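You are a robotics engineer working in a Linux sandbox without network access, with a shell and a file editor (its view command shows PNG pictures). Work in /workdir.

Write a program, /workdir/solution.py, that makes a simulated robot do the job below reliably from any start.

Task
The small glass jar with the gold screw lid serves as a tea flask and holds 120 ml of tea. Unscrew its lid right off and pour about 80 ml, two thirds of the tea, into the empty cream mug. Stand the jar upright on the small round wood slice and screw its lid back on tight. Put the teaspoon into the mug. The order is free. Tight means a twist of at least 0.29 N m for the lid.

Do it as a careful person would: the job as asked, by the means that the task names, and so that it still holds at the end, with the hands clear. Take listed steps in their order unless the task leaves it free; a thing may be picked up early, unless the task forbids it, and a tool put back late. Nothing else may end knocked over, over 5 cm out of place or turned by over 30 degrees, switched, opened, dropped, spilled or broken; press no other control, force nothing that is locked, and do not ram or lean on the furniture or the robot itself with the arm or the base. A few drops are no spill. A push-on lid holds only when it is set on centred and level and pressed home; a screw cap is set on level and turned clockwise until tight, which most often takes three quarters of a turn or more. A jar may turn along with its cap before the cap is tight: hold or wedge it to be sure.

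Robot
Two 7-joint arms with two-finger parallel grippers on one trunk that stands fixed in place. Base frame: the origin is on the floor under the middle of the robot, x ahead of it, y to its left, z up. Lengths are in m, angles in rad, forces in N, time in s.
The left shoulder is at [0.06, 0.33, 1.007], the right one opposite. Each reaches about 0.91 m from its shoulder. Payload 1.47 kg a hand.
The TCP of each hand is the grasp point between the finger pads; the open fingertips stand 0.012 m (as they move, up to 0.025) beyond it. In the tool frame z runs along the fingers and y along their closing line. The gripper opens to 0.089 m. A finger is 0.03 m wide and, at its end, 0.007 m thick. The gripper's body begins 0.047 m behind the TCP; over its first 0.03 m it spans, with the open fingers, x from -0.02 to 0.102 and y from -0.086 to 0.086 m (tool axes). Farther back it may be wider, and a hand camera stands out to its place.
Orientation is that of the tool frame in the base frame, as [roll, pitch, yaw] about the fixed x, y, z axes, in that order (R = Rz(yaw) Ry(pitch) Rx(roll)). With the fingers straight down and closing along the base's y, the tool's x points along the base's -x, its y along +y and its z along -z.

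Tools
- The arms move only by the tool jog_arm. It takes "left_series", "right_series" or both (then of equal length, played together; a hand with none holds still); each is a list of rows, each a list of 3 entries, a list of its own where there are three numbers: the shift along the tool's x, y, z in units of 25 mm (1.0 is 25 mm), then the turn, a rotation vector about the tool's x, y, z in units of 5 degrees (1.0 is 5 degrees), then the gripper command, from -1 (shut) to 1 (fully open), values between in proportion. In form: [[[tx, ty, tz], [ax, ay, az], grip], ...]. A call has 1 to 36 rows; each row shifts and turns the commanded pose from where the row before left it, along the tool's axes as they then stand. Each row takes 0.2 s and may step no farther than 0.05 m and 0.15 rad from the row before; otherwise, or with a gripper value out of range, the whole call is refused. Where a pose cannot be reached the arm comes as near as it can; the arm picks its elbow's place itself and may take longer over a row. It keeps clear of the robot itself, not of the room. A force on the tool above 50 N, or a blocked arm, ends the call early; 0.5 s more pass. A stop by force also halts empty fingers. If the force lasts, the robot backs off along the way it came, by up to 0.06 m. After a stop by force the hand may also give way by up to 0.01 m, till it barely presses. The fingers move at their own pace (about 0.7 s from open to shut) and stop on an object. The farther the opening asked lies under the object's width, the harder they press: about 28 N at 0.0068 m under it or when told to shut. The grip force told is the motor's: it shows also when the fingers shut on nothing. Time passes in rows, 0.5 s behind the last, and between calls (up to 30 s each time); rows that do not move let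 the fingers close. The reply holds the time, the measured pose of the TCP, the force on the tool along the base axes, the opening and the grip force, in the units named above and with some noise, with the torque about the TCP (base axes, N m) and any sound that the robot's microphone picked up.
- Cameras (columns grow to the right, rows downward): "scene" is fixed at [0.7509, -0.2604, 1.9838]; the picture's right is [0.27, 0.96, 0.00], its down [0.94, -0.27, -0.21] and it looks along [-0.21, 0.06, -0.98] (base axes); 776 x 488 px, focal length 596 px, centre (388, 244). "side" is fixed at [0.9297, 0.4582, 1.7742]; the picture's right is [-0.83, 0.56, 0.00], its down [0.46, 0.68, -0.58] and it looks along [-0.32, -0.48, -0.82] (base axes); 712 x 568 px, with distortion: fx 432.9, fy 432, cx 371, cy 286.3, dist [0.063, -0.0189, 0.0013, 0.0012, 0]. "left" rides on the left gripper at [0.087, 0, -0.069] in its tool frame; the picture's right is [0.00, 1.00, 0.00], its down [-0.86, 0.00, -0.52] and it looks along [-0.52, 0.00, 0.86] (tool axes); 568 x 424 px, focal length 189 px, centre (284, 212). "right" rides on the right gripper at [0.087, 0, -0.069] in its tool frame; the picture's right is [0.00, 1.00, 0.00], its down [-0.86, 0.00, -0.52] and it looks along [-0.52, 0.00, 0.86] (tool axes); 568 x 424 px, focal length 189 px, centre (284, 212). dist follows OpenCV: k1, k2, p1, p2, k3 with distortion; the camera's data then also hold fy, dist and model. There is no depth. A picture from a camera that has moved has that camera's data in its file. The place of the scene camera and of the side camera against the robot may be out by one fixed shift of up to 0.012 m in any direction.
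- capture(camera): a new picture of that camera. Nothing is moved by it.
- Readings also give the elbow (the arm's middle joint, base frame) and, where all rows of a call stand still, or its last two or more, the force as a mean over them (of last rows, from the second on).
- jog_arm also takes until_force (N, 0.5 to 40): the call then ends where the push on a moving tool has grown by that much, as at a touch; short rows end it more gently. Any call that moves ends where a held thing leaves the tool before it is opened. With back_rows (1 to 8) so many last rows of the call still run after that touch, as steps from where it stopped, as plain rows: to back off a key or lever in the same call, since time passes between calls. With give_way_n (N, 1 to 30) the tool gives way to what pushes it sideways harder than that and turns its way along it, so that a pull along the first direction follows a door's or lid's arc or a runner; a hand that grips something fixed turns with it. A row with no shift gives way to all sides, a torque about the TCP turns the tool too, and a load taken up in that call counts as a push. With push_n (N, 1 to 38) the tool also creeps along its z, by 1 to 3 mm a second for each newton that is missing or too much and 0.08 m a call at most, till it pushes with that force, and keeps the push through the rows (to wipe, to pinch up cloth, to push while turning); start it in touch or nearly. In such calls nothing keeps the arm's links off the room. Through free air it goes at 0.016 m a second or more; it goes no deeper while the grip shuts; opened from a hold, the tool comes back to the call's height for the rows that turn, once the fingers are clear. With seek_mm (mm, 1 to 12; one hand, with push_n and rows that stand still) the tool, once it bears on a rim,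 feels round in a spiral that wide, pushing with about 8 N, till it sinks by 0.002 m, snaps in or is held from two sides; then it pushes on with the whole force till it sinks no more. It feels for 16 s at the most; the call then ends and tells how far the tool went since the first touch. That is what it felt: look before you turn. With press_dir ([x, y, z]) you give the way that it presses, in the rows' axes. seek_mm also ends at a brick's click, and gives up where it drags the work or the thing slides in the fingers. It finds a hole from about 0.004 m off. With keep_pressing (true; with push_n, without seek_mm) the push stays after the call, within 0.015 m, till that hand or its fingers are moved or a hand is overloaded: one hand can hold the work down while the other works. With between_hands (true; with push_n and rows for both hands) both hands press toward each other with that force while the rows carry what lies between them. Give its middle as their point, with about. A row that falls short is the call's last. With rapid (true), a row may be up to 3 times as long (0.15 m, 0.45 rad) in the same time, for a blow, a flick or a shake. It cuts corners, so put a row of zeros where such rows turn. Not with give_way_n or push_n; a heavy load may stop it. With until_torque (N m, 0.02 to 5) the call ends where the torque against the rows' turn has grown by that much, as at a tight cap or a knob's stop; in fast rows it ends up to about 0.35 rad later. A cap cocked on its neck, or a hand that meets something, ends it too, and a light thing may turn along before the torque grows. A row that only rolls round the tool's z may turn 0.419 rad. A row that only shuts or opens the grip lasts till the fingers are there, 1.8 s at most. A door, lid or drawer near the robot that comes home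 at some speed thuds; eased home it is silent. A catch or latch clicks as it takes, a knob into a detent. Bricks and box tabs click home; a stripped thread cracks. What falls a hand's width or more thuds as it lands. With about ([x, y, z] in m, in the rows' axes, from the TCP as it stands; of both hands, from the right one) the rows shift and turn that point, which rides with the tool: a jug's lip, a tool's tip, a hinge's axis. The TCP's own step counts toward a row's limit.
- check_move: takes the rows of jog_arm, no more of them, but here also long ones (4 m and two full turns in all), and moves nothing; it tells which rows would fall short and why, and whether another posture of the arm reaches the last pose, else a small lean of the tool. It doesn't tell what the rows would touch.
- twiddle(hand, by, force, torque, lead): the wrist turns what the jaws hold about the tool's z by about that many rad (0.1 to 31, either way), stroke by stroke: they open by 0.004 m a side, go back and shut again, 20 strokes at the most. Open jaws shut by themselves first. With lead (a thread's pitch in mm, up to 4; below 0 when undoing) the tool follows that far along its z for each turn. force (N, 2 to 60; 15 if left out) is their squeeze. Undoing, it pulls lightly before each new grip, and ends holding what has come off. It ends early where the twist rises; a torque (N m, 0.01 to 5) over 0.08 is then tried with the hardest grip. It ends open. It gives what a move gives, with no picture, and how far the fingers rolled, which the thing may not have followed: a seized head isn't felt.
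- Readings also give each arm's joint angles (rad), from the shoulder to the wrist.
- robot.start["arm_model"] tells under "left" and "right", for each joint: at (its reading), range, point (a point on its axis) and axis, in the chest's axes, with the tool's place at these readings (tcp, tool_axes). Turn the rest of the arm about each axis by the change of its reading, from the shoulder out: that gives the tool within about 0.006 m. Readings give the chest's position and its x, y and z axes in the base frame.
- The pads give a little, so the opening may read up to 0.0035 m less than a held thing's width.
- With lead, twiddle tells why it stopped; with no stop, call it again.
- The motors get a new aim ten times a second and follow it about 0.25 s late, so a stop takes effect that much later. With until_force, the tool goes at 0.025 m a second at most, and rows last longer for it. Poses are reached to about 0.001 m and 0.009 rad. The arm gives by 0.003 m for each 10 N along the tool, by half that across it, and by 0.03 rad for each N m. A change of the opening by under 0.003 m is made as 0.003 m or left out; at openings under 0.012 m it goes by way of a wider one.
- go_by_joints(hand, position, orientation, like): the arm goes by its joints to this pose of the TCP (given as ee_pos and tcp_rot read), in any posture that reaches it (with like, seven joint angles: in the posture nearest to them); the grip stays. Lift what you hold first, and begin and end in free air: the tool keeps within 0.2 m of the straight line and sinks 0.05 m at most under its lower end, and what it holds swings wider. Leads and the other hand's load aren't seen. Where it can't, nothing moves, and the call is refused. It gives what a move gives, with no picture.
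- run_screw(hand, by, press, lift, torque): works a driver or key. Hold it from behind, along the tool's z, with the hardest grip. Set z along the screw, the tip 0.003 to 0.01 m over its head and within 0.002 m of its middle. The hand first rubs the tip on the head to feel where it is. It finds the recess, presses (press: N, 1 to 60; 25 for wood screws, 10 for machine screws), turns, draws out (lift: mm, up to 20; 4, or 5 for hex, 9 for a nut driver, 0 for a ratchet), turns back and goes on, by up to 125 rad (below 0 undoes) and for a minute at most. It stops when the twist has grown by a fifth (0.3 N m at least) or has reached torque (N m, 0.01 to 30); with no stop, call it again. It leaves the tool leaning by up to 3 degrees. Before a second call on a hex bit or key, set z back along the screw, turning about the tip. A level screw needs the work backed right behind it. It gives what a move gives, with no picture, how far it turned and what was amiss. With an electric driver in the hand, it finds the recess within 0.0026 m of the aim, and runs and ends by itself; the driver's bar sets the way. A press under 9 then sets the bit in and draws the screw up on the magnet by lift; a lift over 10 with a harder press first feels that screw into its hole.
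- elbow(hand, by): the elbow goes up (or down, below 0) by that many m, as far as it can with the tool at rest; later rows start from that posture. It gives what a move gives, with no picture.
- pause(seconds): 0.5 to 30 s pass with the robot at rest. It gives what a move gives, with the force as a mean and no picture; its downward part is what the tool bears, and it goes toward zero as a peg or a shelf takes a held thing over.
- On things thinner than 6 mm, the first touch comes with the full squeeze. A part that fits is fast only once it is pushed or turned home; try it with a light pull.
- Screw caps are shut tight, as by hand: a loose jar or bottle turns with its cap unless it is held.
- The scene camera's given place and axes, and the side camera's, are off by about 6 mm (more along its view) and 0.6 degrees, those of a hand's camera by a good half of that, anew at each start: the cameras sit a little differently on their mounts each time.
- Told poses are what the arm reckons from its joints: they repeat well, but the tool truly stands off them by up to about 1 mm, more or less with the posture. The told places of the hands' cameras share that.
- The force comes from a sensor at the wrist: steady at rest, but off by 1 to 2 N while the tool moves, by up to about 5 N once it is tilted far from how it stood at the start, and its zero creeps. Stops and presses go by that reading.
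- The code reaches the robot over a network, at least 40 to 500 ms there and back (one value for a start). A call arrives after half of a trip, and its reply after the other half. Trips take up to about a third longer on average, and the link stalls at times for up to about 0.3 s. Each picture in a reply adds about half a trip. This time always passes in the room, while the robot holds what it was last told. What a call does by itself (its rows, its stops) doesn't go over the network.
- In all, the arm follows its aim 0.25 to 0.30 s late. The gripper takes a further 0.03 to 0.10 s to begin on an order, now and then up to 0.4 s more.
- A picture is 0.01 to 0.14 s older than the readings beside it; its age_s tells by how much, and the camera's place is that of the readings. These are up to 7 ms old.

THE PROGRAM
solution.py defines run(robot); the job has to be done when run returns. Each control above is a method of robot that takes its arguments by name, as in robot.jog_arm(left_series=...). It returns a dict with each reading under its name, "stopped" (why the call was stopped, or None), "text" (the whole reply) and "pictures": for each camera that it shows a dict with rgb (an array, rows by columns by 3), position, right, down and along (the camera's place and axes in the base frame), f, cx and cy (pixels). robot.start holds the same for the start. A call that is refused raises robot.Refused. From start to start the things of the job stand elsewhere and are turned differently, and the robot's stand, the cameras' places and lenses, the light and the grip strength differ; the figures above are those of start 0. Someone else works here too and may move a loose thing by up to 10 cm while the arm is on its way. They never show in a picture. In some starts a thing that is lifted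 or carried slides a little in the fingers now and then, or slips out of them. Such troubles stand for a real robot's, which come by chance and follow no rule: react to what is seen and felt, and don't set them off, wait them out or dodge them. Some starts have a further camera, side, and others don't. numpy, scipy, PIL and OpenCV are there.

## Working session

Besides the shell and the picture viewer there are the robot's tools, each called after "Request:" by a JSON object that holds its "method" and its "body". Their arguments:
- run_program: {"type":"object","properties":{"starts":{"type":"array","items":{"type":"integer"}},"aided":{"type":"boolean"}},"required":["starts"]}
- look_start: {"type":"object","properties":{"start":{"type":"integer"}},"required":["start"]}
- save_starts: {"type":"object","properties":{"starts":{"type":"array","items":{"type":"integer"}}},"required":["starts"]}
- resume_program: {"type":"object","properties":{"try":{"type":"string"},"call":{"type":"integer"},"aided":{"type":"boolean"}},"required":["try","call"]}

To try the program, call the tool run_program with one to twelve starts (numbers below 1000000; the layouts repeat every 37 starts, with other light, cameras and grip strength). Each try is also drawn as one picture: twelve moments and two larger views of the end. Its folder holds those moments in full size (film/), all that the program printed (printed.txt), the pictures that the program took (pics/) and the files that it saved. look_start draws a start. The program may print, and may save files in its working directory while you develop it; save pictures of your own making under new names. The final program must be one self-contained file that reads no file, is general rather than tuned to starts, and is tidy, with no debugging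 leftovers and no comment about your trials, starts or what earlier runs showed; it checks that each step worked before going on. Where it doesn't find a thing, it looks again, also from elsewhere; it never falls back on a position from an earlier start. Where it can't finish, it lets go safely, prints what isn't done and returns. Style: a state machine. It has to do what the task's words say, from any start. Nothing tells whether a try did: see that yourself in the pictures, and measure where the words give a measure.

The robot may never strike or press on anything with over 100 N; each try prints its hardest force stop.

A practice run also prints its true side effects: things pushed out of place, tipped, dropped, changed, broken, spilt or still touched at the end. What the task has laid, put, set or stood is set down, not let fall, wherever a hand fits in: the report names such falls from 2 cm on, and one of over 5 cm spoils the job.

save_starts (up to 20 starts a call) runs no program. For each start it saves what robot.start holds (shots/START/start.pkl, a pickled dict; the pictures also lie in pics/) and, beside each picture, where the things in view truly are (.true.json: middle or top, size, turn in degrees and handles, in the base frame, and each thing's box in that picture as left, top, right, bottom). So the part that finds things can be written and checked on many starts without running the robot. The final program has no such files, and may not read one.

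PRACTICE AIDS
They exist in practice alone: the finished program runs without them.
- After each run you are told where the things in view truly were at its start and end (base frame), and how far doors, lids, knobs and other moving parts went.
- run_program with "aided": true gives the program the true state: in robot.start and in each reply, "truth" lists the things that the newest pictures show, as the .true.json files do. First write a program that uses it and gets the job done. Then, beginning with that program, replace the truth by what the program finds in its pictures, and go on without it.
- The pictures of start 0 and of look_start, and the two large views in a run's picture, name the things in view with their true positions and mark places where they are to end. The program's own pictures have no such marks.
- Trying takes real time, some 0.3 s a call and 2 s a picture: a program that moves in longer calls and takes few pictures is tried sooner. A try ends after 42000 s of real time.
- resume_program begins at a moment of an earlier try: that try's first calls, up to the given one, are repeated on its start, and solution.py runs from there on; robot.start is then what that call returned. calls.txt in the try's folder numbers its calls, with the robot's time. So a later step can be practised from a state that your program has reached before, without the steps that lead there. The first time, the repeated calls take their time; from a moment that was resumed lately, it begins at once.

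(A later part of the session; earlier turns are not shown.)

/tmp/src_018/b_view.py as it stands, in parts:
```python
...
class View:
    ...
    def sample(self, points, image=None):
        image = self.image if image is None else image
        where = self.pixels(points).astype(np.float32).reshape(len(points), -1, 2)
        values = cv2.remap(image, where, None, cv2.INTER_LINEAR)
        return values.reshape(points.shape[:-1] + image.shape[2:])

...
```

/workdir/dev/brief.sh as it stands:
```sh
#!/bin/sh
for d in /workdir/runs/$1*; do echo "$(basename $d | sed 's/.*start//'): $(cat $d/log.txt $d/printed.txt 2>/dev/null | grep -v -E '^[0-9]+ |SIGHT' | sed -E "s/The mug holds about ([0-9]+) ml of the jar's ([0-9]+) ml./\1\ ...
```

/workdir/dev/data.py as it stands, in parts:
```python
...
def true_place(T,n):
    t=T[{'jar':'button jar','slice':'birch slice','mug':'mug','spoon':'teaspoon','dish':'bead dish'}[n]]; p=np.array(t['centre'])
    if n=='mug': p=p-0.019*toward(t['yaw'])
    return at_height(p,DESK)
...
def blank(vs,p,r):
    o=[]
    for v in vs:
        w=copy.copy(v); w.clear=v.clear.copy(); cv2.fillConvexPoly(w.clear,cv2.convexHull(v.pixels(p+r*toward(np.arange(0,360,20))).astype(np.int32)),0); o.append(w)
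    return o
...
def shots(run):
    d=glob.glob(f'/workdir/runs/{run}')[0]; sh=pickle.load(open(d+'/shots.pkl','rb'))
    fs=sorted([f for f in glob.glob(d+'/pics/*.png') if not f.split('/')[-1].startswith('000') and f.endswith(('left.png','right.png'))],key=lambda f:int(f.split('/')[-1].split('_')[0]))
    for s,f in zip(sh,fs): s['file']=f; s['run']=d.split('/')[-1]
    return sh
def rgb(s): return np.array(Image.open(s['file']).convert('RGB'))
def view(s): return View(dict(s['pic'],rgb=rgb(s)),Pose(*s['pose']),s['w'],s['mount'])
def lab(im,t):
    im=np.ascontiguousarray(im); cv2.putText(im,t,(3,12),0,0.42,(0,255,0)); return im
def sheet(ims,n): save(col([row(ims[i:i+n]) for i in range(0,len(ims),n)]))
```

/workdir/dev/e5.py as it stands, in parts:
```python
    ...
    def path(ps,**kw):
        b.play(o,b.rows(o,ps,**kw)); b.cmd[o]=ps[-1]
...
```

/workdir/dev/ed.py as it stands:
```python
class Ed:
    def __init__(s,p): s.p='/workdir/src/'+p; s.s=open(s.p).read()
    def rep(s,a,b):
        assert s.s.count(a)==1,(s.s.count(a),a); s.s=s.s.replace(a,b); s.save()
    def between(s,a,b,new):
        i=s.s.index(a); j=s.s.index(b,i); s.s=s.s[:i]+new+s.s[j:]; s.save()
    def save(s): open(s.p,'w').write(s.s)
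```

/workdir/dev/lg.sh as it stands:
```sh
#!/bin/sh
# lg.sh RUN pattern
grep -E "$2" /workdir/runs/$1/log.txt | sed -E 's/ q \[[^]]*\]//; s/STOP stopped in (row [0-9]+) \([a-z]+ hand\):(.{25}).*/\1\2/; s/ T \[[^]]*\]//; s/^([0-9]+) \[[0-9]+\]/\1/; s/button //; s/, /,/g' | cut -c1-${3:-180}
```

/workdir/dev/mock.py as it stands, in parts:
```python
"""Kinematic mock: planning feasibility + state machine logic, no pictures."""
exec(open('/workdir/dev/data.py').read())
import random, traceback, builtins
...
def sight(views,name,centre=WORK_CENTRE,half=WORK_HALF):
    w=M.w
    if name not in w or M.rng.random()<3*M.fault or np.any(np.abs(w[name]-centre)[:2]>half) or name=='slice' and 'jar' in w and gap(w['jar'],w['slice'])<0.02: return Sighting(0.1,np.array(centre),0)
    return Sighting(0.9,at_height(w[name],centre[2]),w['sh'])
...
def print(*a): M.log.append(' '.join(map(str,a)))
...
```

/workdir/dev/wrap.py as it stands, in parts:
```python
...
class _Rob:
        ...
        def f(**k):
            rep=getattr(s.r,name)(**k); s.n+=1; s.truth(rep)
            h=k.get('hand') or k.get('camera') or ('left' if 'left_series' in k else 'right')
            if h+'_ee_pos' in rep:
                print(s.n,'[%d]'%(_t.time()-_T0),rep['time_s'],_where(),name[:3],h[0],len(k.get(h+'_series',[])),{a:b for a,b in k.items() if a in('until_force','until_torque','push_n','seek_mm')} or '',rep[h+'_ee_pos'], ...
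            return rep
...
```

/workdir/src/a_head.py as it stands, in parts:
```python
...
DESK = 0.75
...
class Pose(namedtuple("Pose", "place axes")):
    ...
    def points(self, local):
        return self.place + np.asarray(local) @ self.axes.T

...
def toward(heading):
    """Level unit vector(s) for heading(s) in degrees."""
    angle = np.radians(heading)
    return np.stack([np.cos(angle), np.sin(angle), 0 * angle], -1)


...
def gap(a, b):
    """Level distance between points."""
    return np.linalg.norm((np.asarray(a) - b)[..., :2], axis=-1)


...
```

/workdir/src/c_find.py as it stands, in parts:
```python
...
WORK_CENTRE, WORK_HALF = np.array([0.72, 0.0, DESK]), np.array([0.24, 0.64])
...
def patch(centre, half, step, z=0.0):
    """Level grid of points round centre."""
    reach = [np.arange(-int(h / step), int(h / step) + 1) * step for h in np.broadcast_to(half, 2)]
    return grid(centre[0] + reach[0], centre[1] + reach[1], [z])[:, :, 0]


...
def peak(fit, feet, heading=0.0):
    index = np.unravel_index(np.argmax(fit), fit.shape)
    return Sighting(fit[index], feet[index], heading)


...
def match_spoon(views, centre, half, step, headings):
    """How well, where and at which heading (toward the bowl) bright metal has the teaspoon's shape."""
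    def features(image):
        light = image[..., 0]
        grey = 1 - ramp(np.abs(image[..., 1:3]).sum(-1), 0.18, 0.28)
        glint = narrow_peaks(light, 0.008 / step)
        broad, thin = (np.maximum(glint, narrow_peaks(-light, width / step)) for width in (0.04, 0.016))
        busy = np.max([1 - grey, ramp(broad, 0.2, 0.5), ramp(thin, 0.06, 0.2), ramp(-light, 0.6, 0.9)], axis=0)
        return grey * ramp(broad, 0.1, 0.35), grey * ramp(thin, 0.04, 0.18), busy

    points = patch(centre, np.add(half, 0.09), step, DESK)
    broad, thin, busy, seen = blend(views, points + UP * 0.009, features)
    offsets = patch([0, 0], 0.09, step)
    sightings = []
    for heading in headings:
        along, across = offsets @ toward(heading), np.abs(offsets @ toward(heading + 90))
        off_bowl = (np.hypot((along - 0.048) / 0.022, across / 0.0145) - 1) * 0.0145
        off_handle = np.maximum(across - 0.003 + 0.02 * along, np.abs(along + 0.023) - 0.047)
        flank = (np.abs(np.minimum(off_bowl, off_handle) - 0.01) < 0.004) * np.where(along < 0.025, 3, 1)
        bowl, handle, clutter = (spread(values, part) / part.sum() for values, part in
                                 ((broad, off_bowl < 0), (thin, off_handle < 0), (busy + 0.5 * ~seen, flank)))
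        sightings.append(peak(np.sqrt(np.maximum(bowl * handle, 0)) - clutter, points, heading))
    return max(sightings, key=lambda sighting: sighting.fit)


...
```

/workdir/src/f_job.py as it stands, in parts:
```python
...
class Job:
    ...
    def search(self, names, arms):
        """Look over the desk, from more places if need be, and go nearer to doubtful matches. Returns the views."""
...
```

Request:
{"method": "run_program", "body": {"starts": [19,29,30,8,74,33], "aided": true}}

```text
start 19: the program ran to its end; ended at 867 s after 488 calls; force stops 0; side effects: none; picture: runs/025_start19/film.png
truly, at the start (base frame, m): button jar middle [0.754, -0.412, 0.794], turned 135.0 degrees; mug middle [0.691, -0.059, 0.797], turned 156.0 degrees; birch slice middle [0.707, -0.234, 0.754], turned -1.0 degrees; teaspoon middle [0.648, 0.163, 0.757], turned 14.0 degrees
truly, at the end (base frame, m): 
truly, parts that move: planner back cover turns from 0 (shut) to 190 (open) degrees: 184.8 at the start, 184.8 to 185.5 on the way, 185.5 at the end; planner front cover turns from -2 (shut) to 190 (open) degrees: 184.8 at the start, 184.8 to 184.9 on the way, 184.9 at the end

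start 29: the program ran to its end; ended at 280 s after 136 calls; force stops 0; side effects: none; picture: runs/025_start29/film.png
truly, at the start (base frame, m): button jar middle [0.576, -0.232, 0.794], turned -170.0 degrees; mug middle [0.744, 0.164, 0.797], turned 82.0 degrees; birch slice middle [0.728, -0.175, 0.754], turned -107.0 degrees; teaspoon middle [0.609, 0.104, 0.757], turned 4.0 degrees; lid middle [0.576, -0.232, 0.834], turned -170.0 degrees
truly, at the end (base frame, m): button jar middle [0.729, -0.179, 0.802], turned -177.0 degrees; mug middle [0.744, 0.164, 0.797], turned 82.0 degrees; birch slice middle [0.728, -0.175, 0.754], turned -107.0 degrees; teaspoon middle [0.762, 0.14, 0.82], turned 164.0 degrees; lid middle [0.58, -0.345, 0.757], turned 122.0 degrees; bead dish middle [0.655, -0.431, 0.77], turned -90.0 degrees; plywood plaque middle [0.78, 0.51, 0.752], turned -87.0 degrees; plywood gift tag middle [0.776, 0.615, 0.752], turned -109.0 degrees; glue brush middle [0.91, 0.43, 0.755], turned -4.0 degrees
truly, parts that move: planner back cover turns from 0 (shut) to 190 (open) degrees: 184.8 at the start, 184.8 to 184.8 on the way, 184.8 at the end; planner front cover turns from -2 (shut) to 190 (open) degrees: 184.8 at the start, 184.8 to 184.8 on the way, 184.8 at the end

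start 30: the program ran to its end; ended at 512 s after 266 calls; force stops 0; side effects: button jar/cap on the floor; spilled 50 ml or g; something was spilt; picture: runs/025_start30/film.png
truly, at the start (base frame, m): button jar middle [0.659, -0.271, 0.794], turned -130.0 degrees; mug middle [0.651, -0.008, 0.797], turned 117.0 degrees; birch slice middle [0.798, -0.174, 0.754], turned 80.0 degrees; teaspoon middle [0.757, 0.418, 0.757], turned 71.0 degrees; lid middle [0.659, -0.271, 0.834], turned -130.0 degrees
truly, at the end (base frame, m): button jar middle [0.612, 0.35, 0.794], turned -44.0 degrees; mug middle [0.651, -0.008, 0.797], turned 117.0 degrees; birch slice middle [0.798, -0.174, 0.754], turned 80.0 degrees; teaspoon middle [0.757, 0.418, 0.757], turned 71.0 degrees; bead dish middle [0.705, -0.543, 0.77], turned -90.0 degrees; plywood plaque middle [0.83, 0.61, 0.752], turned -87.0 degrees
truly, parts that move: planner back cover turns from 0 (shut) to 190 (open) degrees: 184.8 at the start, 184.8 to 184.8 on the way, 184.8 at the end; planner front cover turns from -2 (shut) to 190 (open) degrees: 184.8 at the start, 184.8 to 184.8 on the way, 184.8 at the end

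start 8: the program ran to its end; ended at 514 s after 277 calls; force stops 0; side effects: button jar/cap on the floor; button jar broken; spilled 39 ml or g; something was spilt; picture: runs/025_start8/film.png
truly, at the start (base frame, m): button jar middle [0.729, -0.244, 0.794], turned -17.0 degrees; mug middle [0.812, 0.153, 0.797], turned -148.0 degrees; birch slice middle [0.776, -0.043, 0.754], turned 49.0 degrees; teaspoon middle [0.779, 0.413, 0.757], turned 70.0 degrees; lid middle [0.729, -0.244, 0.834], turned -17.0 degrees
truly, at the end (base frame, m): button jar middle [8.124, -8.002, -59.964], turned 68.0 degrees; mug middle [0.812, 0.153, 0.797], turned -148.0 degrees; birch slice middle [0.776, -0.043, 0.754], turned 49.0 degrees; teaspoon middle [0.846, 0.158, 0.82], turned 168.0 degrees; bead dish middle [0.755, -0.408, 0.77], turned -90.0 degrees; plywood plaque middle [0.88, 0.61, 0.752], turned -87.0 degrees
truly, parts that move: planner back cover turns from 0 (shut) to 190 (open) degrees: 184.8 at the start, 184.8 to 184.8 on the way, 184.8 at the end; top left pedestal drawer slides from 0 (shut) to 393 (open) mm: 0 at the start, 0 to 0 on the way, 0 at the end

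start 74: the program ran to its end; ended at 306 s after 144 calls; force stops 0; side effects: none; picture: runs/025_start74/film.png
truly, at the start (base frame, m): button jar middle [0.797, -0.242, 0.794], turned 166.0 degrees; mug middle [0.729, 0.051, 0.797], turned 161.0 degrees; birch slice middle [0.76, -0.125, 0.754], turned 101.0 degrees; teaspoon middle [0.774, 0.35, 0.757], turned 73.0 degrees
truly, at the end (base frame, m): button jar middle [0.761, -0.124, 0.802], turned 180.0 degrees; mug middle [0.729, 0.051, 0.797], turned 161.0 degrees; birch slice middle [0.76, -0.125, 0.754], turned 101.0 degrees; teaspoon middle [0.757, 0.039, 0.816], turned 158.0 degrees; bead dish middle [0.705, -0.472, 0.77], turned -90.0 degrees; lid middle [0.761, -0.124, 0.842], turned -133.0 degrees; plywood plaque middle [0.83, 0.56, 0.752], turned -87.0 degrees; plywood gift tag middle [0.826, 0.665, 0.752], turned -109.0 degrees
truly, parts that move: planner back cover turns from 0 (shut) to 190 (open) degrees: 184.8 at the start, 184.8 to 184.8 on the way, 184.8 at the end; planner front cover turns from -2 (shut) to 190 (open) degrees: 184.8 at the start, 184.8 to 184.8 on the way, 184.8 at the end

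start 33: the program ran to its end; ended at 361 s after 183 calls; force stops 0; side effects: none; picture: runs/025_start33/film.png
truly, at the start (base frame, m): button jar middle [0.734, -0.35, 0.794], turned -45.0 degrees; mug middle [0.638, -0.065, 0.797], turned 40.0 degrees; birch slice middle [0.773, -0.006, 0.754], turned -134.0 degrees; teaspoon middle [0.702, 0.283, 0.757], turned 112.0 degrees
truly, at the end (base frame, m): button jar middle [0.776, -0.006, 0.802], turned -34.0 degrees; mug middle [0.638, -0.065, 0.797], turned 41.0 degrees; birch slice middle [0.773, -0.006, 0.754], turned -134.0 degrees; teaspoon middle [0.64, -0.089, 0.82], turned 145.0 degrees; bead dish middle [0.705, -0.609, 0.77], turned -90.0 degrees; plywood plaque middle [0.83, 0.51, 0.752], turned -87.0 degrees; plywood gift tag middle [0.826, 0.615, 0.752], turned -109.0 degrees
truly, parts that move: planner back cover turns from 0 (shut) to 190 (open) degrees: 184.8 at the start, 184.8 to 184.8 on the way, 184.8 at the end; planner front cover turns from -2 (shut) to 190 (open) degrees: 184.8 at the start, 184.8 to 184.8 on the way, 184.8 at the end
```

```bash
cd /workdir; dev/brief.sh 025
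```

```text
19: CASE A|approach_mug: INJECTED drop|82/119ml|6x tighten: the lid has not caught its thread|take_spoon: the spoon has slipped out of the left hand|5x take_spoon: the spoon has not been found|Not done: screwing the lid back on tight; standing the jar on the wood slice; putting the teaspoon into the mug.| fetch_lid seek_mm let_go 
29: CASE C|84/120ml|6x tighten: INJECTED fail|take_back: the lid does not bear the jar|Not done: screwing the lid back on tight.| let_go 
30: CASE D|approach_mug: INJECTED drop|fetch_lid: the right hand has missed the lid|2x fetch_lid: the lid has not been found|64/122ml|2x 63/122ml|3x fetch_lid: the lid has not been found|fetch_lid: the lid is not where it was|6x take_back: the right hand fell short|8x let_go: the right hand fell short|Not done: pouring two thirds of the tea into the mug; screwing the lid back on tight; standing the jar on the wood slice; putting the teaspoon into the mug.| fetch_lid let_go 
33: CASE E|79/120ml|set_lid_on: INJECTED drop|0.48Nm|take_spoon: the left hand has missed the spoon|DONE| fetch_lid seek_mm 
74: CASE T|approach_mug: INJECTED drop|86/121ml|0.49Nm|DONE| fetch_lid seek_mm 
8: CASE H|83/122ml|0.50Nm|6x take_back: INJECTED fail|3x take_spoon: the spoon has slipped out of the left hand|Not done: standing the jar on the wood slice.| let_go 
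```

```bash
cd /workdir && dev/lg.sh 025_start19 'fetch_lid|set_lid_on|tighten' 150 | grep -v "SIGHT gold [ft]" | head -48
```

```text
55 91.0 fetch_lid jog r 1  [0.6807,-0.1804,1.0626] [3.138,0.003,2.939] F [-0.3,0.3,0.0] w 0.0888 0.1 
56 93.7 fetch_lid jog r 10  [0.681,-0.4201,1.0611] [3.14,0.002,2.942] F [0.0,0.7,-0.1] w 0.0888 0.0 
57 94.6 fetch_lid jog l 1  [0.68,-0.1806,0.9536] [0.131,-1.476,2.321] F [0.4,0.0,0.3] w 0.066 27.7 
58 LOOK fetch_lid left jar [0.679,-0.182,0.972] t0 y-170.0 lid [0.899,-0.203,0.762] t170 y151.0 teaspoon [0.648,0.163,0.757] t0 y14.0
59 100.7 fetch_lid jog l 26  [0.7132,0.3298,0.9547] [3.096,-1.227,0.036] F [0.4,-0.5,0.3] w 0.066 28.2 
60 105.7 fetch_lid go_ r 0  [0.5593,-0.1504,1.0004] [3.138,-0.611,0.0] F [-0.1,0.2,0.5] w 0.0888 0.1 
61 LOOK fetch_lid right jar [0.721,0.328,0.971] t25 y-128.0 lid [0.899,-0.203,0.762] t170 y151.0 teaspoon [0.648,0.163,0.757] t0 y14.0
62 108.1 fetch_lid go_ r 0  [0.5596,-0.4208,1.0008] [-3.14,-0.611,0.0] F [0.2,0.1,0.8] w 0.0888 0.1 
63 LOOK fetch_lid right jar [0.721,0.328,0.971] t25 y-128.0 teaspoon [0.648,0.163,0.757] t0 y14.0
   SIGHT fetch_lid lid fit 0.66 [0.893,-0.203] err [-5.7,0.3]
64 110.4 fetch_lid go_ r 0  [0.8093,-0.2157,0.96] [-3.142,-0.644,0.15] F [-0.3,0.3,0.2] w 0.0888 0.0 
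65 LOOK fetch_lid right jar [0.721,0.328,0.971] t25 y-128.0 lid [0.899,-0.203,0.762] t170 y151.0 teaspoon [0.648,0.163,0.757] t0 y14.0
66 112.6 fetch_lid go_ r 0  [0.5594,-0.4201,1.0002] [3.14,-0.613,-0.002] F [-0.6,0.0,0.2] w 0.0888 0.1 
   SIGHT fetch_lid lid fit 0.93 [0.9,-0.203] err [1.0,0.3]
67 115.4 fetch_lid go_ r 0  [0.8578,-0.2087,0.9398] [3.14,-0.7,0.154] F [-0.1,0.0,1.1] w 0.0888 0.0 
68 LOOK fetch_lid right jar [0.721,0.328,0.971] t25 y-128.0 lid [0.899,-0.203,0.762] t170 y151.0 teaspoon [0.648,0.163,0.757] t0 y14.0
   SIGHT fetch_lid lid fit 0.92 [0.899,-0.202] err [-0.3,1.0]
69 117.8 fetch_lid jog r 6  [0.8903,-0.2036,0.8059] [3.14,-0.696,0.152] F [0.1,0.4,0.7] w 0.0756 0.0 
70 118.8 fetch_lid jog r 1  [0.8913,-0.2027,0.8054] [3.14,-0.696,0.152] F [-0.2,0.3,0.7] w 0.0756 0.1 
71 121.2 fetch_lid jog r 9 {'until_force': 4} [0.8918,-0.203,0.7785] [-3.14,-0.7,0.145] F [0.0,0.0,0.6] w 0.0756 0.1 
72 123.0 fetch_lid jog r 1  [0.8918,-0.2031,0.7795] [-3.14,-0.7,0.145] F [0.0,0.1,0.7] w 0.0576 27.8 
73 126.0 fetch_lid jog r 11  [0.8561,-0.2084,0.9396] [-3.14,-0.7,0.145] F [0.1,0.0,1.0] w 0.0576 28.0 
74 128.2 fetch_lid go_ r 0  [0.5601,-0.4204,1.0008] [3.138,-0.613,0.005] F [0.3,0.5,0.6] w 0.0576 28.0 
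75 130.0 fetch_lid jog r 6  [0.68,-0.42,1.0585] [3.138,-0.611,0.005] F [0.0,0.5,0.6] w 0.0576 28.0 
85 152.0 set_lid_on jog l 8  [0.6006,0.0028,0.9117] [3.119,-1.231,-0.531] F [-0.3,-0.3,0.2] w 0.066 27.4 
86 154.8 set_lid_on jog l 11  [0.6892,-0.1876,0.9513] [3.121,-1.232,-0.666] F [-0.2,-0.5,-0.1] w 0.066 27.4 
87 156.7 set_lid_on jog l 6  [0.6811,-0.1801,0.9557] [0.082,-1.466,2.365] F [-0.1,-0.4,0.4] w 0.066 27.3 
88 LOOK set_lid_on left jar [0.679,-0.181,0.974] t0 y-170.0 lid [0.686,-0.42,1.043] t175 y143.0 teaspoon [0.648,0.163,0.757] t0 y14.0
   SIGHT gold set_lid_on 2 fit 0.75 d [0.3,0.1,-0.2] [-0.7,-0.2] err [1.9,1.5,1.1]
89 158.2 set_lid_on jog l 1  [0.6799,-0.1809,0.954] [0.061,-1.485,2.386] F [0.1,-0.1,0.1] w 0.066 27.7 
90 159.0 set_lid_on jog l 1  [0.6795,-0.1801,0.955] [0.171,-1.485,2.287] F [-0.1,-0.5,0.5] w 0.066 27.5 
91 164.0 set_lid_on jog r 21  [0.6784,-0.1871,1.0676] [-3.137,-0.694,1.267] F [-0.4,0.6,0.2] w 0.0576 28.3 
92 164.8 set_lid_on jog r 1  [0.6779,-0.1866,1.057] [-3.126,-0.7,1.262] F [-0.6,0.7,0.2] w 0.0576 27.4 
93 165.7 set_lid_on jog r 1  [0.6771,-0.1874,1.0569] [-3.136,-0.695,1.269] F [-0.6,0.7,0.2] w 0.0576 27.3 
94 168.5 set_lid_on jog r 18 {'until_force': 4} [0.6773,-0.1867,1.0417] [-3.135,-0.695,1.267] F [-0.4,0.9,0.1] w 0.0576 28.3 row 11 the force on the t
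95 186.2 set_lid_on jog r 3 {'push_n': 6,'seek_mm': 6} [0.6816,-0.1754,1.0346] [-3.129,-0.679,1.255] F [-0.8,0.4,8.1] w 0.0576 27.6 
96 187.5 tighten jog r 1  [0.6803,-0.1756,1.0274] [-3.114,-0.674,1.244] F [-0.5,1.1,0.1] w 0.0607 0.1 
97 188.9 tighten jog r 1  [0.6804,-0.1757,1.0273] [-3.114,-0.674,1.244] F [-0.5,1.2,0.2] w 0.0648 0.1 
98 190.2 tighten jog r 1  [0.6804,-0.1757,1.0273] [-3.112,-0.674,1.244] F [-0.5,1.2,0.1] w 0.0888 0.1 
99 191.0 tighten jog r 1  [0.6807,-0.1759,1.0466] [-3.112,-0.674,1.243] F [-0.6,1.4,-0.1] w 0.0888 0.1 
100 195.2 tighten jog r 17  [0.6803,-0.1791,1.0466] [3.138,0.005,2.944] F [0.0,0.4,-0.3] w 0.0888 0.1 
101 LOOK tighten left jar [0.678,-0.181,0.969] t1 y-170.0 lid [0.683,-0.169,1.021] t179 y-145.0 teaspoon [0.648,0.163,0.757] t0 y14.0
102 198.2 tighten jog r 4  [0.6869,-0.1699,1.0363] [3.141,-0.007,2.943] F [-0.3,0.6,-0.2] w 0.0888 0.1 
103 199.9 tighten jog r 1  [0.687,-0.1698,1.0365] [3.141,-0.007,2.943] F [-0.2,0.8,0.1] w 0.0571 27.9 
104 202.8 tighten jog r 11 {'until_force': 7} [0.6864,-0.1692,1.0656] [3.14,-0.005,2.944] F [0.1,0.7,0.0] w 0.0571 27.7 
Trouble in tighten: the lid has not caught its thread
105 203.6 set_lid_on jog l 1  [0.6804,-0.1801,0.9542] [0.131,-1.482,2.319] F [0.4,-0.4,-1.3] w 0.066 27.3 
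106 LOOK set_lid_on left jar [0.679,-0.182,0.973] t1 y-170.0 lid [0.683,-0.168,1.05] t179 y-145.0 teaspoon [0.648,0.163,0.757] t0 y14.0
```

View /workdir/runs/025_start19/film.png

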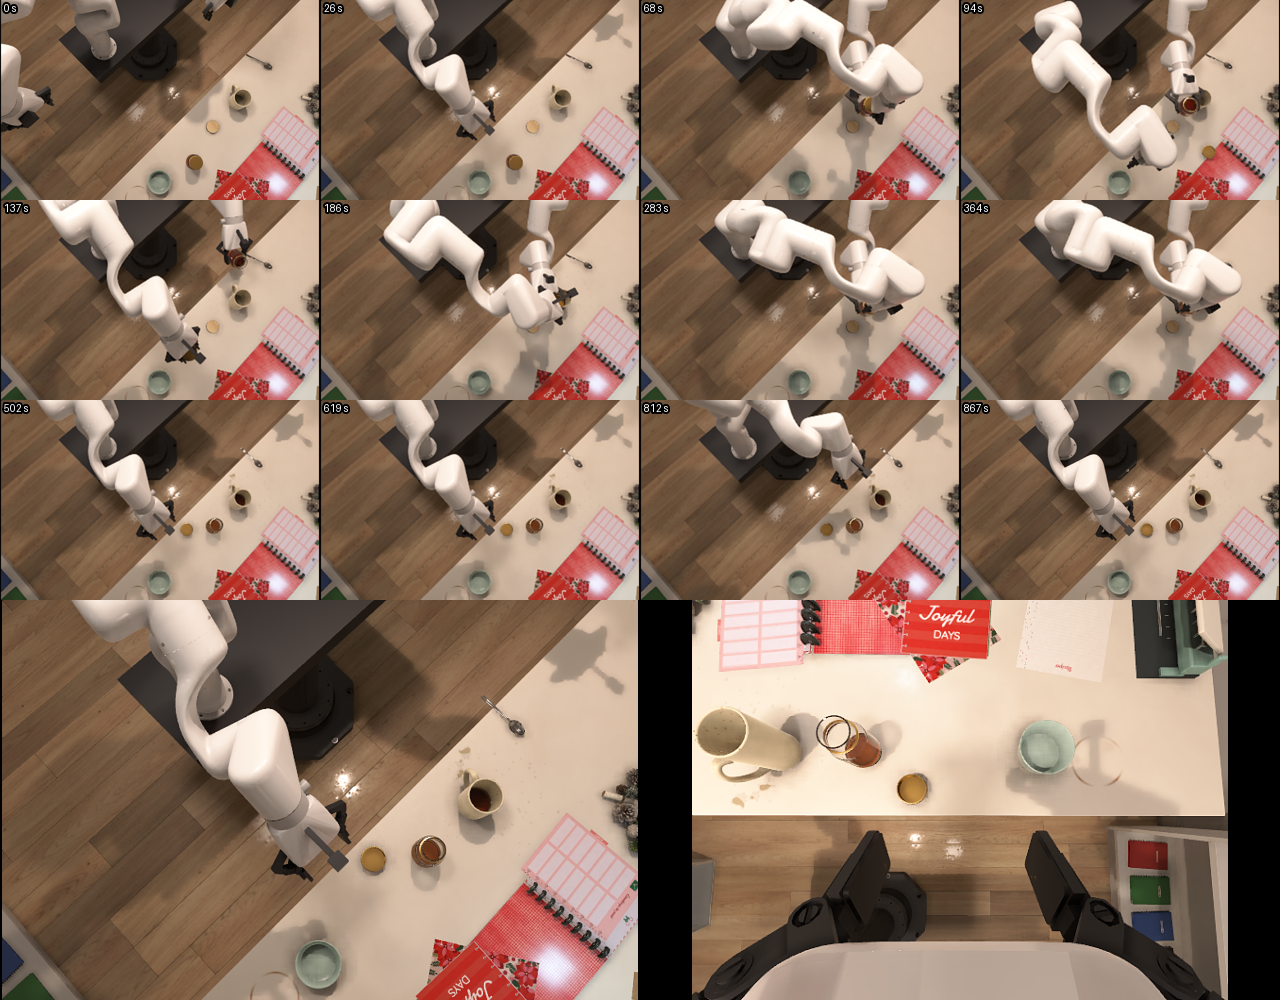

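```bash
cd /workdir && dev/lg.sh 025_start19 'take_spoon|SIGHT survey spoon' 170 | head -18; cat > /tmp/h.py <<'EOF'
exec(open('/workdir/dev/data.py').read())
sh=shots('025_start19'); i=[k for k,s in enumerate(sh) if s['state']=='take_spoon'][0]
ims=[]
for s in sh[i:i+22]:
    if s['hand']!='left': continue
    v=view(s); p=true_place(s['truth'],'spoon'); P=patch(p,0.1,0.0007,DESK+0.009)
    x=sight([v],'spoon',p,0.01)
    ims.append(lab(v.sample(P,rgb(s))[::-1,::-1].copy(),'%d %.2f %d %s'%(s['n'],x.fit,x.heading,s['truth']['teaspoon']['tilt'])))
sheet(ims[:10],5)
EOF
python3 /tmp/h.py
```

```text
   SIGHT survey spoon fit 0.65 [0.65,0.165] err [2.0,2.0] 1
   SIGHT survey spoon fit 0.63 [0.648,0.164] err [-0.0,1.0] 1
227 472.1 take_spoon go_ l 0  [0.6277,0.1589,0.9399] [3.138,0.0,-2.88] F [0.0,0.0,-0.3] w 0.0888 0.0 
228 LOOK take_spoon left
   SIGHT take_spoon spoon fit 0.75 [0.65,0.164] err [2.0,1.0] 1
229 474.9 take_spoon jog l 7  [0.6305,0.1584,0.795] [-3.14,0.002,-2.88] F [0.1,0.1,0.1] w 0.0216 0.0 
230 475.8 take_spoon jog l 1  [0.6287,0.1581,0.7953] [-3.14,0.002,-2.88] F [0.0,-0.4,0.1] w 0.0216 0.0 
231 479.3 take_spoon jog l 18 {'until_force': 3} [0.6301,0.1588,0.7755] [-3.14,0.002,-2.88] F [0.1,0.3,0.2] w 0.0216 0.0 row 15 the force on the tool ch
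232 480.2 take_spoon jog l 1  [0.63,0.1586,0.7756] [-3.14,0.002,-2.88] F [-0.1,0.2,0.0] w 0.0216 0.1 
233 481.2 take_spoon jog l 1  [0.6301,0.1586,0.7755] [3.136,-0.002,-2.88] F [0.2,0.1,0.2] w 0.0079 27.7 
234 483.1 take_spoon jog l 12  [0.6304,0.1592,0.8731] [-3.138,0.002,-2.88] F [0.4,0.1,0.2] w 0.0 22.7 row 8 the held thing left the 
Trouble in take_spoon: the spoon has slipped out of the left hand
   SIGHT survey spoon fit 0.43 [1.0,0.145] err [352.0,-18.0] 130
   SIGHT survey spoon fit 0.36 [0.984,0.271] err [336.0,108.0] 179
   SIGHT survey spoon fit 0.46 [1.047,0.702] err [399.0,539.0] -105
   SIGHT survey spoon fit 0.14 [1.01,0.658] err [362.0,495.0] 4
Trouble in take_spoon: the spoon has not been found
   SIGHT survey spoon fit 0.43 [1.001,0.143] err [353.0,-20.0] 130
```

View /tmp/m.png

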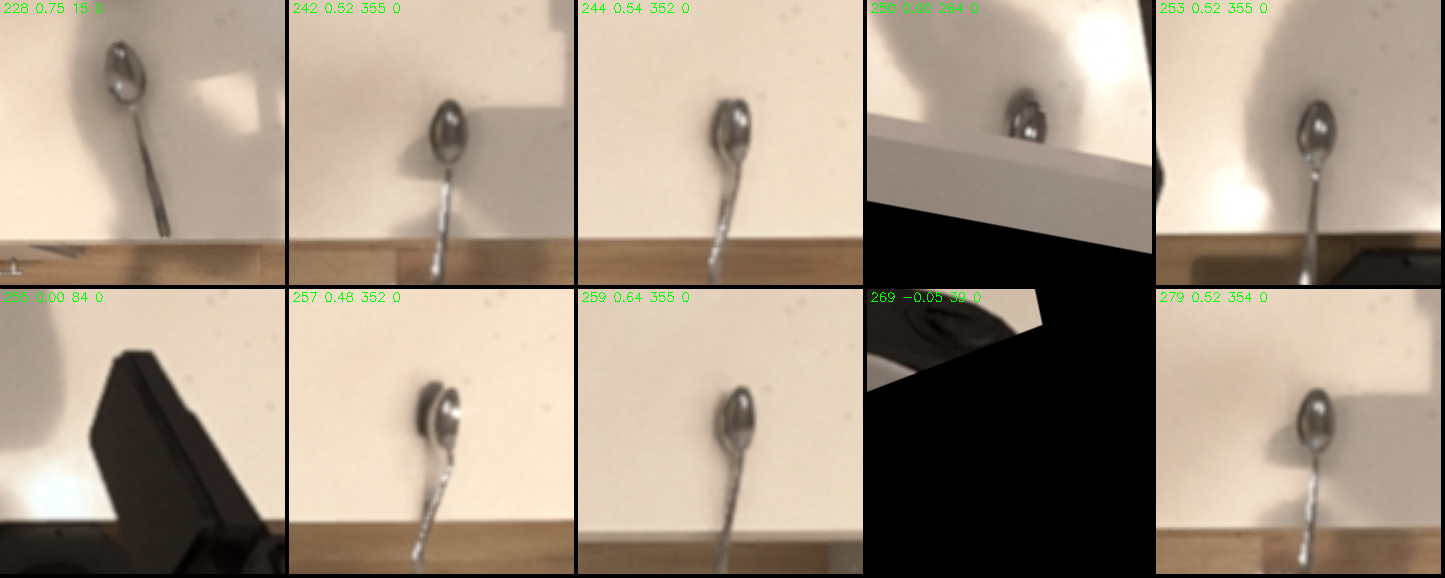

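```bash
cd /workdir && cat > /tmp/e.py <<'EOF'
import sys; sys.path.insert(0,'dev')
from ed import Ed
e=Ed('c_find.py')
e.rep('''    offsets = patch([0, 0], 0.09, step)
''','''    bare = cv2.erode(np.float32(seen & (busy < 0.5)), np.ones((int(0.007 / step), int(0.03 / step))))
    desk_edge = np.argmax(bare.mean(1) > 0.3)
    busy[:desk_edge] = np.minimum(busy[:desk_edge], 0.2)
    offsets = patch([0, 0], 0.09, step)
''')
EOF
cp src/c_find.py /tmp/c_old.py; python3 /tmp/e.py; cat > dev/sp.py <<'EOF'
exec(open('/workdir/dev/data.py').read())
new=match_spoon; g=dict(globals()); exec(open('/tmp/c_old.py').read(),g); old=g['match_spoon']
H=np.arange(0,360,6)
def one(d):
    r=d.split('/')[-1]; sh=shots(r); o=[]
    sv=[s for s in sh if s['state']=='survey'][:4]; cl=[s for s in sh if s['state']=='take_spoon' and 'teaspoon' in s['new']]
    for kind,S in [('S',sv)]+[('C',[s]) for s in cl]:
        vs=[view(s) for s in S]; p=true_place(S[-1]['truth'],'spoon'); b=blank(vs,p,0.085)
        o.append((kind,r[1:3]+'_'+r[9:],*[x for f in(old,new) for x in(f(vs,p,0.012,0.002,S[-1]['truth']['teaspoon']['yaw']+np.array([-9,-3,3,9])).fit,f(b,WORK_CENTRE,WORK_HALF,0.002,H).fit)]))
    return o
from multiprocessing import Pool
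ds=sorted(sum([glob.glob(f'/workdir/runs/{p}*') for p in sys.argv[1:]],[]))
with Pool() as P: R=sum(P.map(one,ds),[])
for k in 'SC':
    for n,i in(('old',2),('new',4)):
        X=[r for r in R if r[0]==k]
        print(k,n,len(X),'true',*['%.2f(%s)'%(r[i],r[1]) for r in sorted(X,key=lambda r:r[i])[:6]],'| false',*['%.2f'%r[i+1] for r in sorted(X,key=lambda r:-r[i+1])[:6]])
EOF
time timeout 570 python3 dev/sp.py 018 019 020 023
```

```text
S old 36 true 0.64(19_25) 0.66(23_19) 0.66(20_19) 0.66(23_93) 0.67(18_40) 0.68(23_7) | false 0.46 0.45 0.45 0.44 0.44 0.44
S new 36 true 0.64(19_25) 0.67(18_40) 0.73(23_7) 0.74(23_19) 0.74(20_19) 0.75(23_29) | false 0.64 0.63 0.60 0.60 0.57 0.55
C old 55 true 0.67(20_19) 0.70(18_0) 0.72(20_36) 0.72(23_19) 0.72(20_34) 0.72(23_7) | false 0.59 0.57 0.53 0.53 0.53 0.51
C new 55 true 0.70(18_0) 0.72(20_36) 0.72(20_34) 0.73(20_36) 0.73(19_35) 0.75(20_19) | false 0.74 0.62 0.59 0.59 0.59 0.57
real	3m21.115s
user	6m4.562s
sys	0m3.680s
```

```bash
cd /workdir && cat > /tmp/e.py <<'EOF'
import sys; sys.path.insert(0,'dev')
from ed import Ed
e=Ed('c_find.py')
e.rep('''    desk_edge = np.argmax(bare.mean(1) > 0.3)
    busy[:desk_edge] = np.minimum(busy[:desk_edge], 0.2)
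''','''    overhang = points[np.argmax(bare.sum(1) > 0.3 * seen.sum(1)), 0, 0] - points[..., 0]
    busy = np.where(overhang > 0, np.minimum(busy, 0.2), busy)
''')
e.rep('''        sightings.append(peak(np.sqrt(np.maximum(bowl * handle, 0)) - clutter, points, heading))
''','''        fit = np.sqrt(np.maximum(bowl * handle, 0)) - clutter
        sightings.append(peak(fit * (overhang < 0.015), points, heading))
''')
e.rep('''bright metal has the teaspoon's shape."""''','''bright metal has the teaspoon's shape.

    Part of it may hang over the desk's front edge.
    """''')
EOF
python3 /tmp/e.py; time timeout 570 python3 dev/sp.py 018 019 020 023
```

```text
S old 36 true 0.64(19_25) 0.66(23_19) 0.66(20_19) 0.66(23_93) 0.67(18_40) 0.68(23_7) | false 0.46 0.45 0.45 0.44 0.44 0.44
S new 36 true 0.64(19_25) 0.67(18_40) 0.73(23_7) 0.74(23_19) 0.74(20_19) 0.75(23_29) | false 0.64 0.63 0.60 0.60 0.57 0.55
C old 55 true 0.67(20_19) 0.70(18_0) 0.72(20_36) 0.72(23_19) 0.72(20_34) 0.72(23_7) | false 0.59 0.57 0.53 0.53 0.53 0.51
C new 55 true 0.70(18_0) 0.72(20_36) 0.72(20_34) 0.73(20_36) 0.73(19_35) 0.75(20_19) | false 0.74 0.63 0.62 0.59 0.59 0.57
real	3m23.606s
user	6m9.406s
sys	0m3.924s
```

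```bash
cd /workdir && cat > /tmp/h.py <<'EOF'
exec(open('/workdir/dev/data.py').read())
H=np.arange(0,360,6); R=[]
for d in sorted(glob.glob('/workdir/runs/02[03]*')):
    r=d.split('/')[-1]; sh=shots(r)
    sv=[s for s in sh if s['state']=='survey'][:4]; cl=[s for s in sh if s['state']=='take_spoon' and 'teaspoon' in s['new']]
    for kind,S in [('S',sv)]+[('C',[s]) for s in cl]:
        vs=[view(s) for s in S]; p=true_place(S[-1]['truth'],'spoon'); b=blank(vs,p,0.085)
        x=match_spoon(b,WORK_CENTRE,WORK_HALF,0.002,H); k=np.argmin([gap(v.place,x.place) for v in vs])
        R.append((x.fit,lab(vs[k].sample(patch(x.place,0.1,0.001,DESK+0.009),rgb(S[k]))[::-1,::-1].copy(),'%s %.2f %.2f,%.2f %d'%(kind,x.fit,*x.place[:2],x.heading))))
R.sort(key=lambda r:-r[0]); sheet([r[1] for r in R[:14]],7)
EOF
python3 /tmp/h.py
```

```text
(no output)
```

View /tmp/m.png

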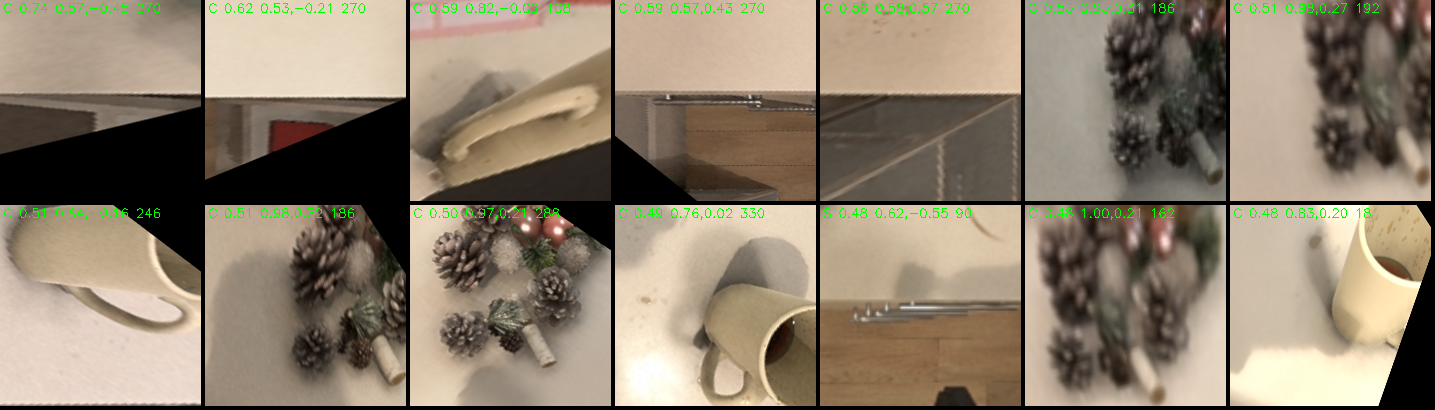

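```bash
cd /workdir && cat > /tmp/e.py <<'EOF'
import sys; sys.path.insert(0,'dev')
from ed import Ed
e=Ed('c_find.py')
e.rep('fit * (overhang < 0.015)','fit * (overhang < 0.025 * toward(heading)[0] - 0.012)')
e.rep("    Part of it may hang over the desk's front edge.","    Its handle may hang over the desk's front edge.")
EOF
python3 /tmp/e.py; sed -i 's/for f in(old,new) for/for f in(new,) for/; s/for n,i in((.old.,2),(.new.,4))/for n,i in(("new",2),)/' dev/sp.py; time timeout 570 python3 dev/sp.py 018 019 020 023; cat > /tmp/h.py <<'EOF'
exec(open('/workdir/dev/data.py').read())
sh=shots('025_start19'); i=[k for k,s in enumerate(sh) if s['state']=='take_spoon'][0]
p=true_place(sh[i]['truth'],'spoon'); vs=[view(s) for s in sh[i+1:i+5]]
print([s['n'] for s in sh[i+1:i+5]],sight(vs,'spoon'),sight(vs,'spoon',p,0.15))
for s in sh[i+1:i+14]: print(s['n'],sight([view(s)],'spoon',p,0.12))
EOF
python3 /tmp/h.py; dev/lg.sh 025_start8 'spoon' 150 | grep -E "Trouble|SIGHT.*spoon fit|w 0.0[01][0-9]* 2" | sed -E 's/ F \[[^]]*\]//' | head -40
```

```text
S new 36 true 0.64(19_25) 0.67(18_40) 0.73(23_7) 0.74(23_19) 0.74(20_19) 0.75(23_29) | false 0.46 0.45 0.45 0.44 0.44 0.44
C new 55 true 0.70(18_0) 0.72(20_36) 0.72(20_34) 0.73(20_36) 0.73(19_35) 0.75(20_19) | false 0.59 0.57 0.53 0.53 0.53 0.51
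[242, 244, 246, 248] Sighting(fit=np.float64(0.6023594379416217), place=array([0.608, 0.154, 0.75 ]), heading=np.float64(355.5)) Sighting(fit=np.float64(0.5851117739162737), place=array([0.608, 0.154, 0.75 ]), heading=np.float64(355.5))
242 Sighting(fit=np.float64(0.6584212461537999), place=array([0.607, 0.154, 0.75 ]), heading=np.float64(355.5))
244 Sighting(fit=np.float64(0.6684227675236578), place=array([0.61, 0.16, 0.75]), heading=np.float64(352.5))
246 Sighting(fit=np.float64(0.7482529572844697), place=array([0.609, 0.148, 0.75 ]), heading=np.float64(0.0))
248 Sighting(fit=np.float64(0.3712481655644818), place=array([ 0.658, -0.001,  0.75 ]), heading=np.float64(279.0))
250 Sighting(fit=np.float64(0.10147084333057295), place=array([ 0.808, -0.07 ,  0.75 ]), heading=np.float64(178.5))
253 Sighting(fit=np.float64(0.6886372013775234), place=array([0.61 , 0.153, 0.75 ]), heading=np.float64(355.5))
255 Sighting(fit=np.float64(0.2479190691440762), place=array([ 0.75 , -0.042,  0.75 ]), heading=np.float64(151.5))
257 Sighting(fit=np.float64(0.5119122172089975), place=array([0.614, 0.164, 0.75 ]), heading=np.float64(352.5))
259 Sighting(fit=np.float64(0.7161212155673115), place=array([0.609, 0.156, 0.75 ]), heading=np.float64(355.5))
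261 Sighting(fit=np.float64(0.2709088746391858), place=array([0.69 , 0.138, 0.75 ]), heading=np.float64(165.0))
263 Sighting(fit=np.float64(0.2578126567802812), place=array([0.691, 0.129, 0.75 ]), heading=np.float64(153.0))
265 Sighting(fit=np.float64(1.266777466456108e-16), place=array([ 0.824, -0.057,  0.75 ]), heading=np.float64(204.0))
267 Sighting(fit=np.float64(0.7949270452485421), place=array([0.564, 0.048, 0.75 ]), heading=np.float64(265.5))
   SIGHT survey spoon fit 0.84 [0.778,0.411] err [-1.0,-2.0] -2
   SIGHT survey spoon fit 0.68 [0.779,0.413] err [0.0,0.0] -2
   SIGHT survey spoon fit 0.83 [0.779,0.411] err [0.0,-2.0] -1
   SIGHT take_spoon spoon fit 0.89 [0.778,0.413] err [-1.0,0.0] -1
139 277.7 take_spoon jog l 1  [0.7687,0.3892,0.7771] [-3.141,0.18,-1.936] w 0.008 27.8 
Trouble in take_spoon: the spoon has slipped out of the left hand
   SIGHT survey spoon fit 0.65 [0.779,0.403] err [-1.0,-1.0] -4
   SIGHT survey spoon fit 0.71 [0.777,0.403] err [-3.0,-1.0] -2
   SIGHT take_spoon spoon fit 0.69 [0.777,0.405] err [-3.0,1.0] -5
183 348.7 take_spoon jog l 1  [0.766,0.3824,0.7773] [3.14,0.175,-2.011] w 0.008 27.3 
Trouble in take_spoon: the spoon has slipped out of the left hand
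   SIGHT survey spoon fit 0.73 [0.773,0.395] err [-2.0,0.0] -3
   SIGHT take_spoon spoon fit 0.71 [0.772,0.394] err [-3.0,-1.0] -4
226 420.3 take_spoon jog l 1  [0.7636,0.3691,0.7775] [-3.141,0.18,-1.917] w 0.008 28.0 
Trouble in take_spoon: the spoon has slipped out of the left hand
   SIGHT survey spoon fit 0.87 [0.74,0.366] err [-2.0,-3.0] -2
   SIGHT take_spoon spoon fit 0.92 [0.741,0.37] err [-1.0,1.0] -2
266 487.5 take_spoon jog l 1  [0.7345,0.35,0.7753] [-3.142,0.0,-1.885] w 0.008 28.0 
267 490.9 take_spoon jog l 12  [0.7105,0.3499,0.9405] [-3.142,0.0,-1.885] w 0.008 28.0 
268 494.0 put_spoon_in go_ l 0  [0.7448,0.1789,0.96] [-3.14,-0.644,-0.222] w 0.008 27.3 
270 496.3 put_spoon_in go_ l 0  [0.8466,0.1581,0.9844] [3.14,-1.119,-0.215] w 0.008 28.3 
271 502.3 put_spoon_in jog l 26 {'until_force': 3} [0.8322,0.1609,0.8586] [3.14,-1.117,-0.215] w 0.008 27.6 
real	1m47.457s
user	3m13.358s
sys	0m2.365s
```

```bash
cd /workdir && cat > /tmp/h.py <<'EOF'
import glob,re
o=[]
for f in sorted(glob.glob('/workdir/runs/01[5-9]*/log.txt')+glob.glob('/workdir/runs/02*/log.txt')):
    L=open(f).read().split('\n'); r=[]
    for i,l in enumerate(L):
        m=re.search(r'take_spoon jog (.) 1  \[.*?\] \[(.*?), (.*?), .* w (0.0[01]\d*) 2\d',l)
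        if m and float(m[4])>0.001:
            nx=' '.join(L[i+1:i+9]); sl='slipped' in nx or 'left the' in nx
            z=re.search(r'\[[\d.]+, [-\d.]+, ([\d.]+)\][^\n]*? w 0.0 ',  '\n'.join(L[i+1:i+9]))
            r.append('%d%s'%(round(-float(m[3])*57.3),('S@'+z[1][:5] if z else 'S') if sl else ''))
    o.append(f.split('/')[-2][1:].replace('_start','_')+':'+','.join(r))
print(' '.join(o))
EOF
python3 /tmp/h.py; grep -E "^(140|184|227) " runs/025_start8/log.txt | cut -c1-330
```

```text
15_51: 16_51: 17_51: 18_0:0,0 18_38:0 18_40:16,0,0,0,0,0 18_41:0 18_48:8 18_53:0,0 18_63:24 18_69:0 19_25:0 19_32:0 19_35:-10S@0.828,-10 19_42:8,0 19_54:0 19_59:0 19_61:16 19_77:8,16 20_10:0 20_19:0 20_27:0 20_28:16 20_34:1S@0.831,0S@0.850,8 20_36:-20 20_49:0 20_58:0 20_68:0 20_88:0S@0.825,0 21_19: 22_19: 23_19:0 23_28:16 23_29:0 23_30:0 23_33:0 23_65:16 23_7:0 23_74:-10 23_8:-10S@0.912,0 23_93:0 24_19:0 24_28:24 24_29:0 24_30:0 24_33:0 24_7:0 24_74:-10 24_8:-10 25_19:0S@0.873 25_29:0 25_30: 25_33:8 25_74:-10 25_8:-10S@0.845,-10S@0.841,-10S@0.899,0
140 [701] 279.5 take_spoon jog l 12  [0.7627, 0.3891, 0.8457] [-3.139, 0.171, -1.936] F [-0.1, 0.3, -0.1] T [-0.03, 0.01, 0.0] w 0.0 22.5 q [-0.06, 0.92, 0.04, 1.03, -0.21, 1.12, -1.89] STOP stopped in row 6 (left hand): the held thing left the tool; the comman
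184 [772] 350.5 take_spoon jog l 12  [0.7603, 0.3812, 0.8418] [-3.14, 0.176, -2.011] F [-0.1, 0.2, 0.2] T [-0.02, -0.01, 0.0] w 0.0 22.8 q [-0.05, 0.9, 0.04, 1.09, -0.21, 1.08, -1.94] STOP stopped in row 6 (left hand): the held thing left the tool; the comman
227 [850] 422.8 take_spoon jog l 12  [0.7415, 0.3697, 0.8992] [-3.14, 0.171, -1.908] F [-0.2, 0.2, 0.3] T [-0.03, -0.01, 0.0] w 0.0 20.1 q [-0.04, 0.78, 0.06, 1.13, -0.22, 1.18, -1.83] STOP stopped in row 10 (left hand): the held thing left the tool; the comma
```

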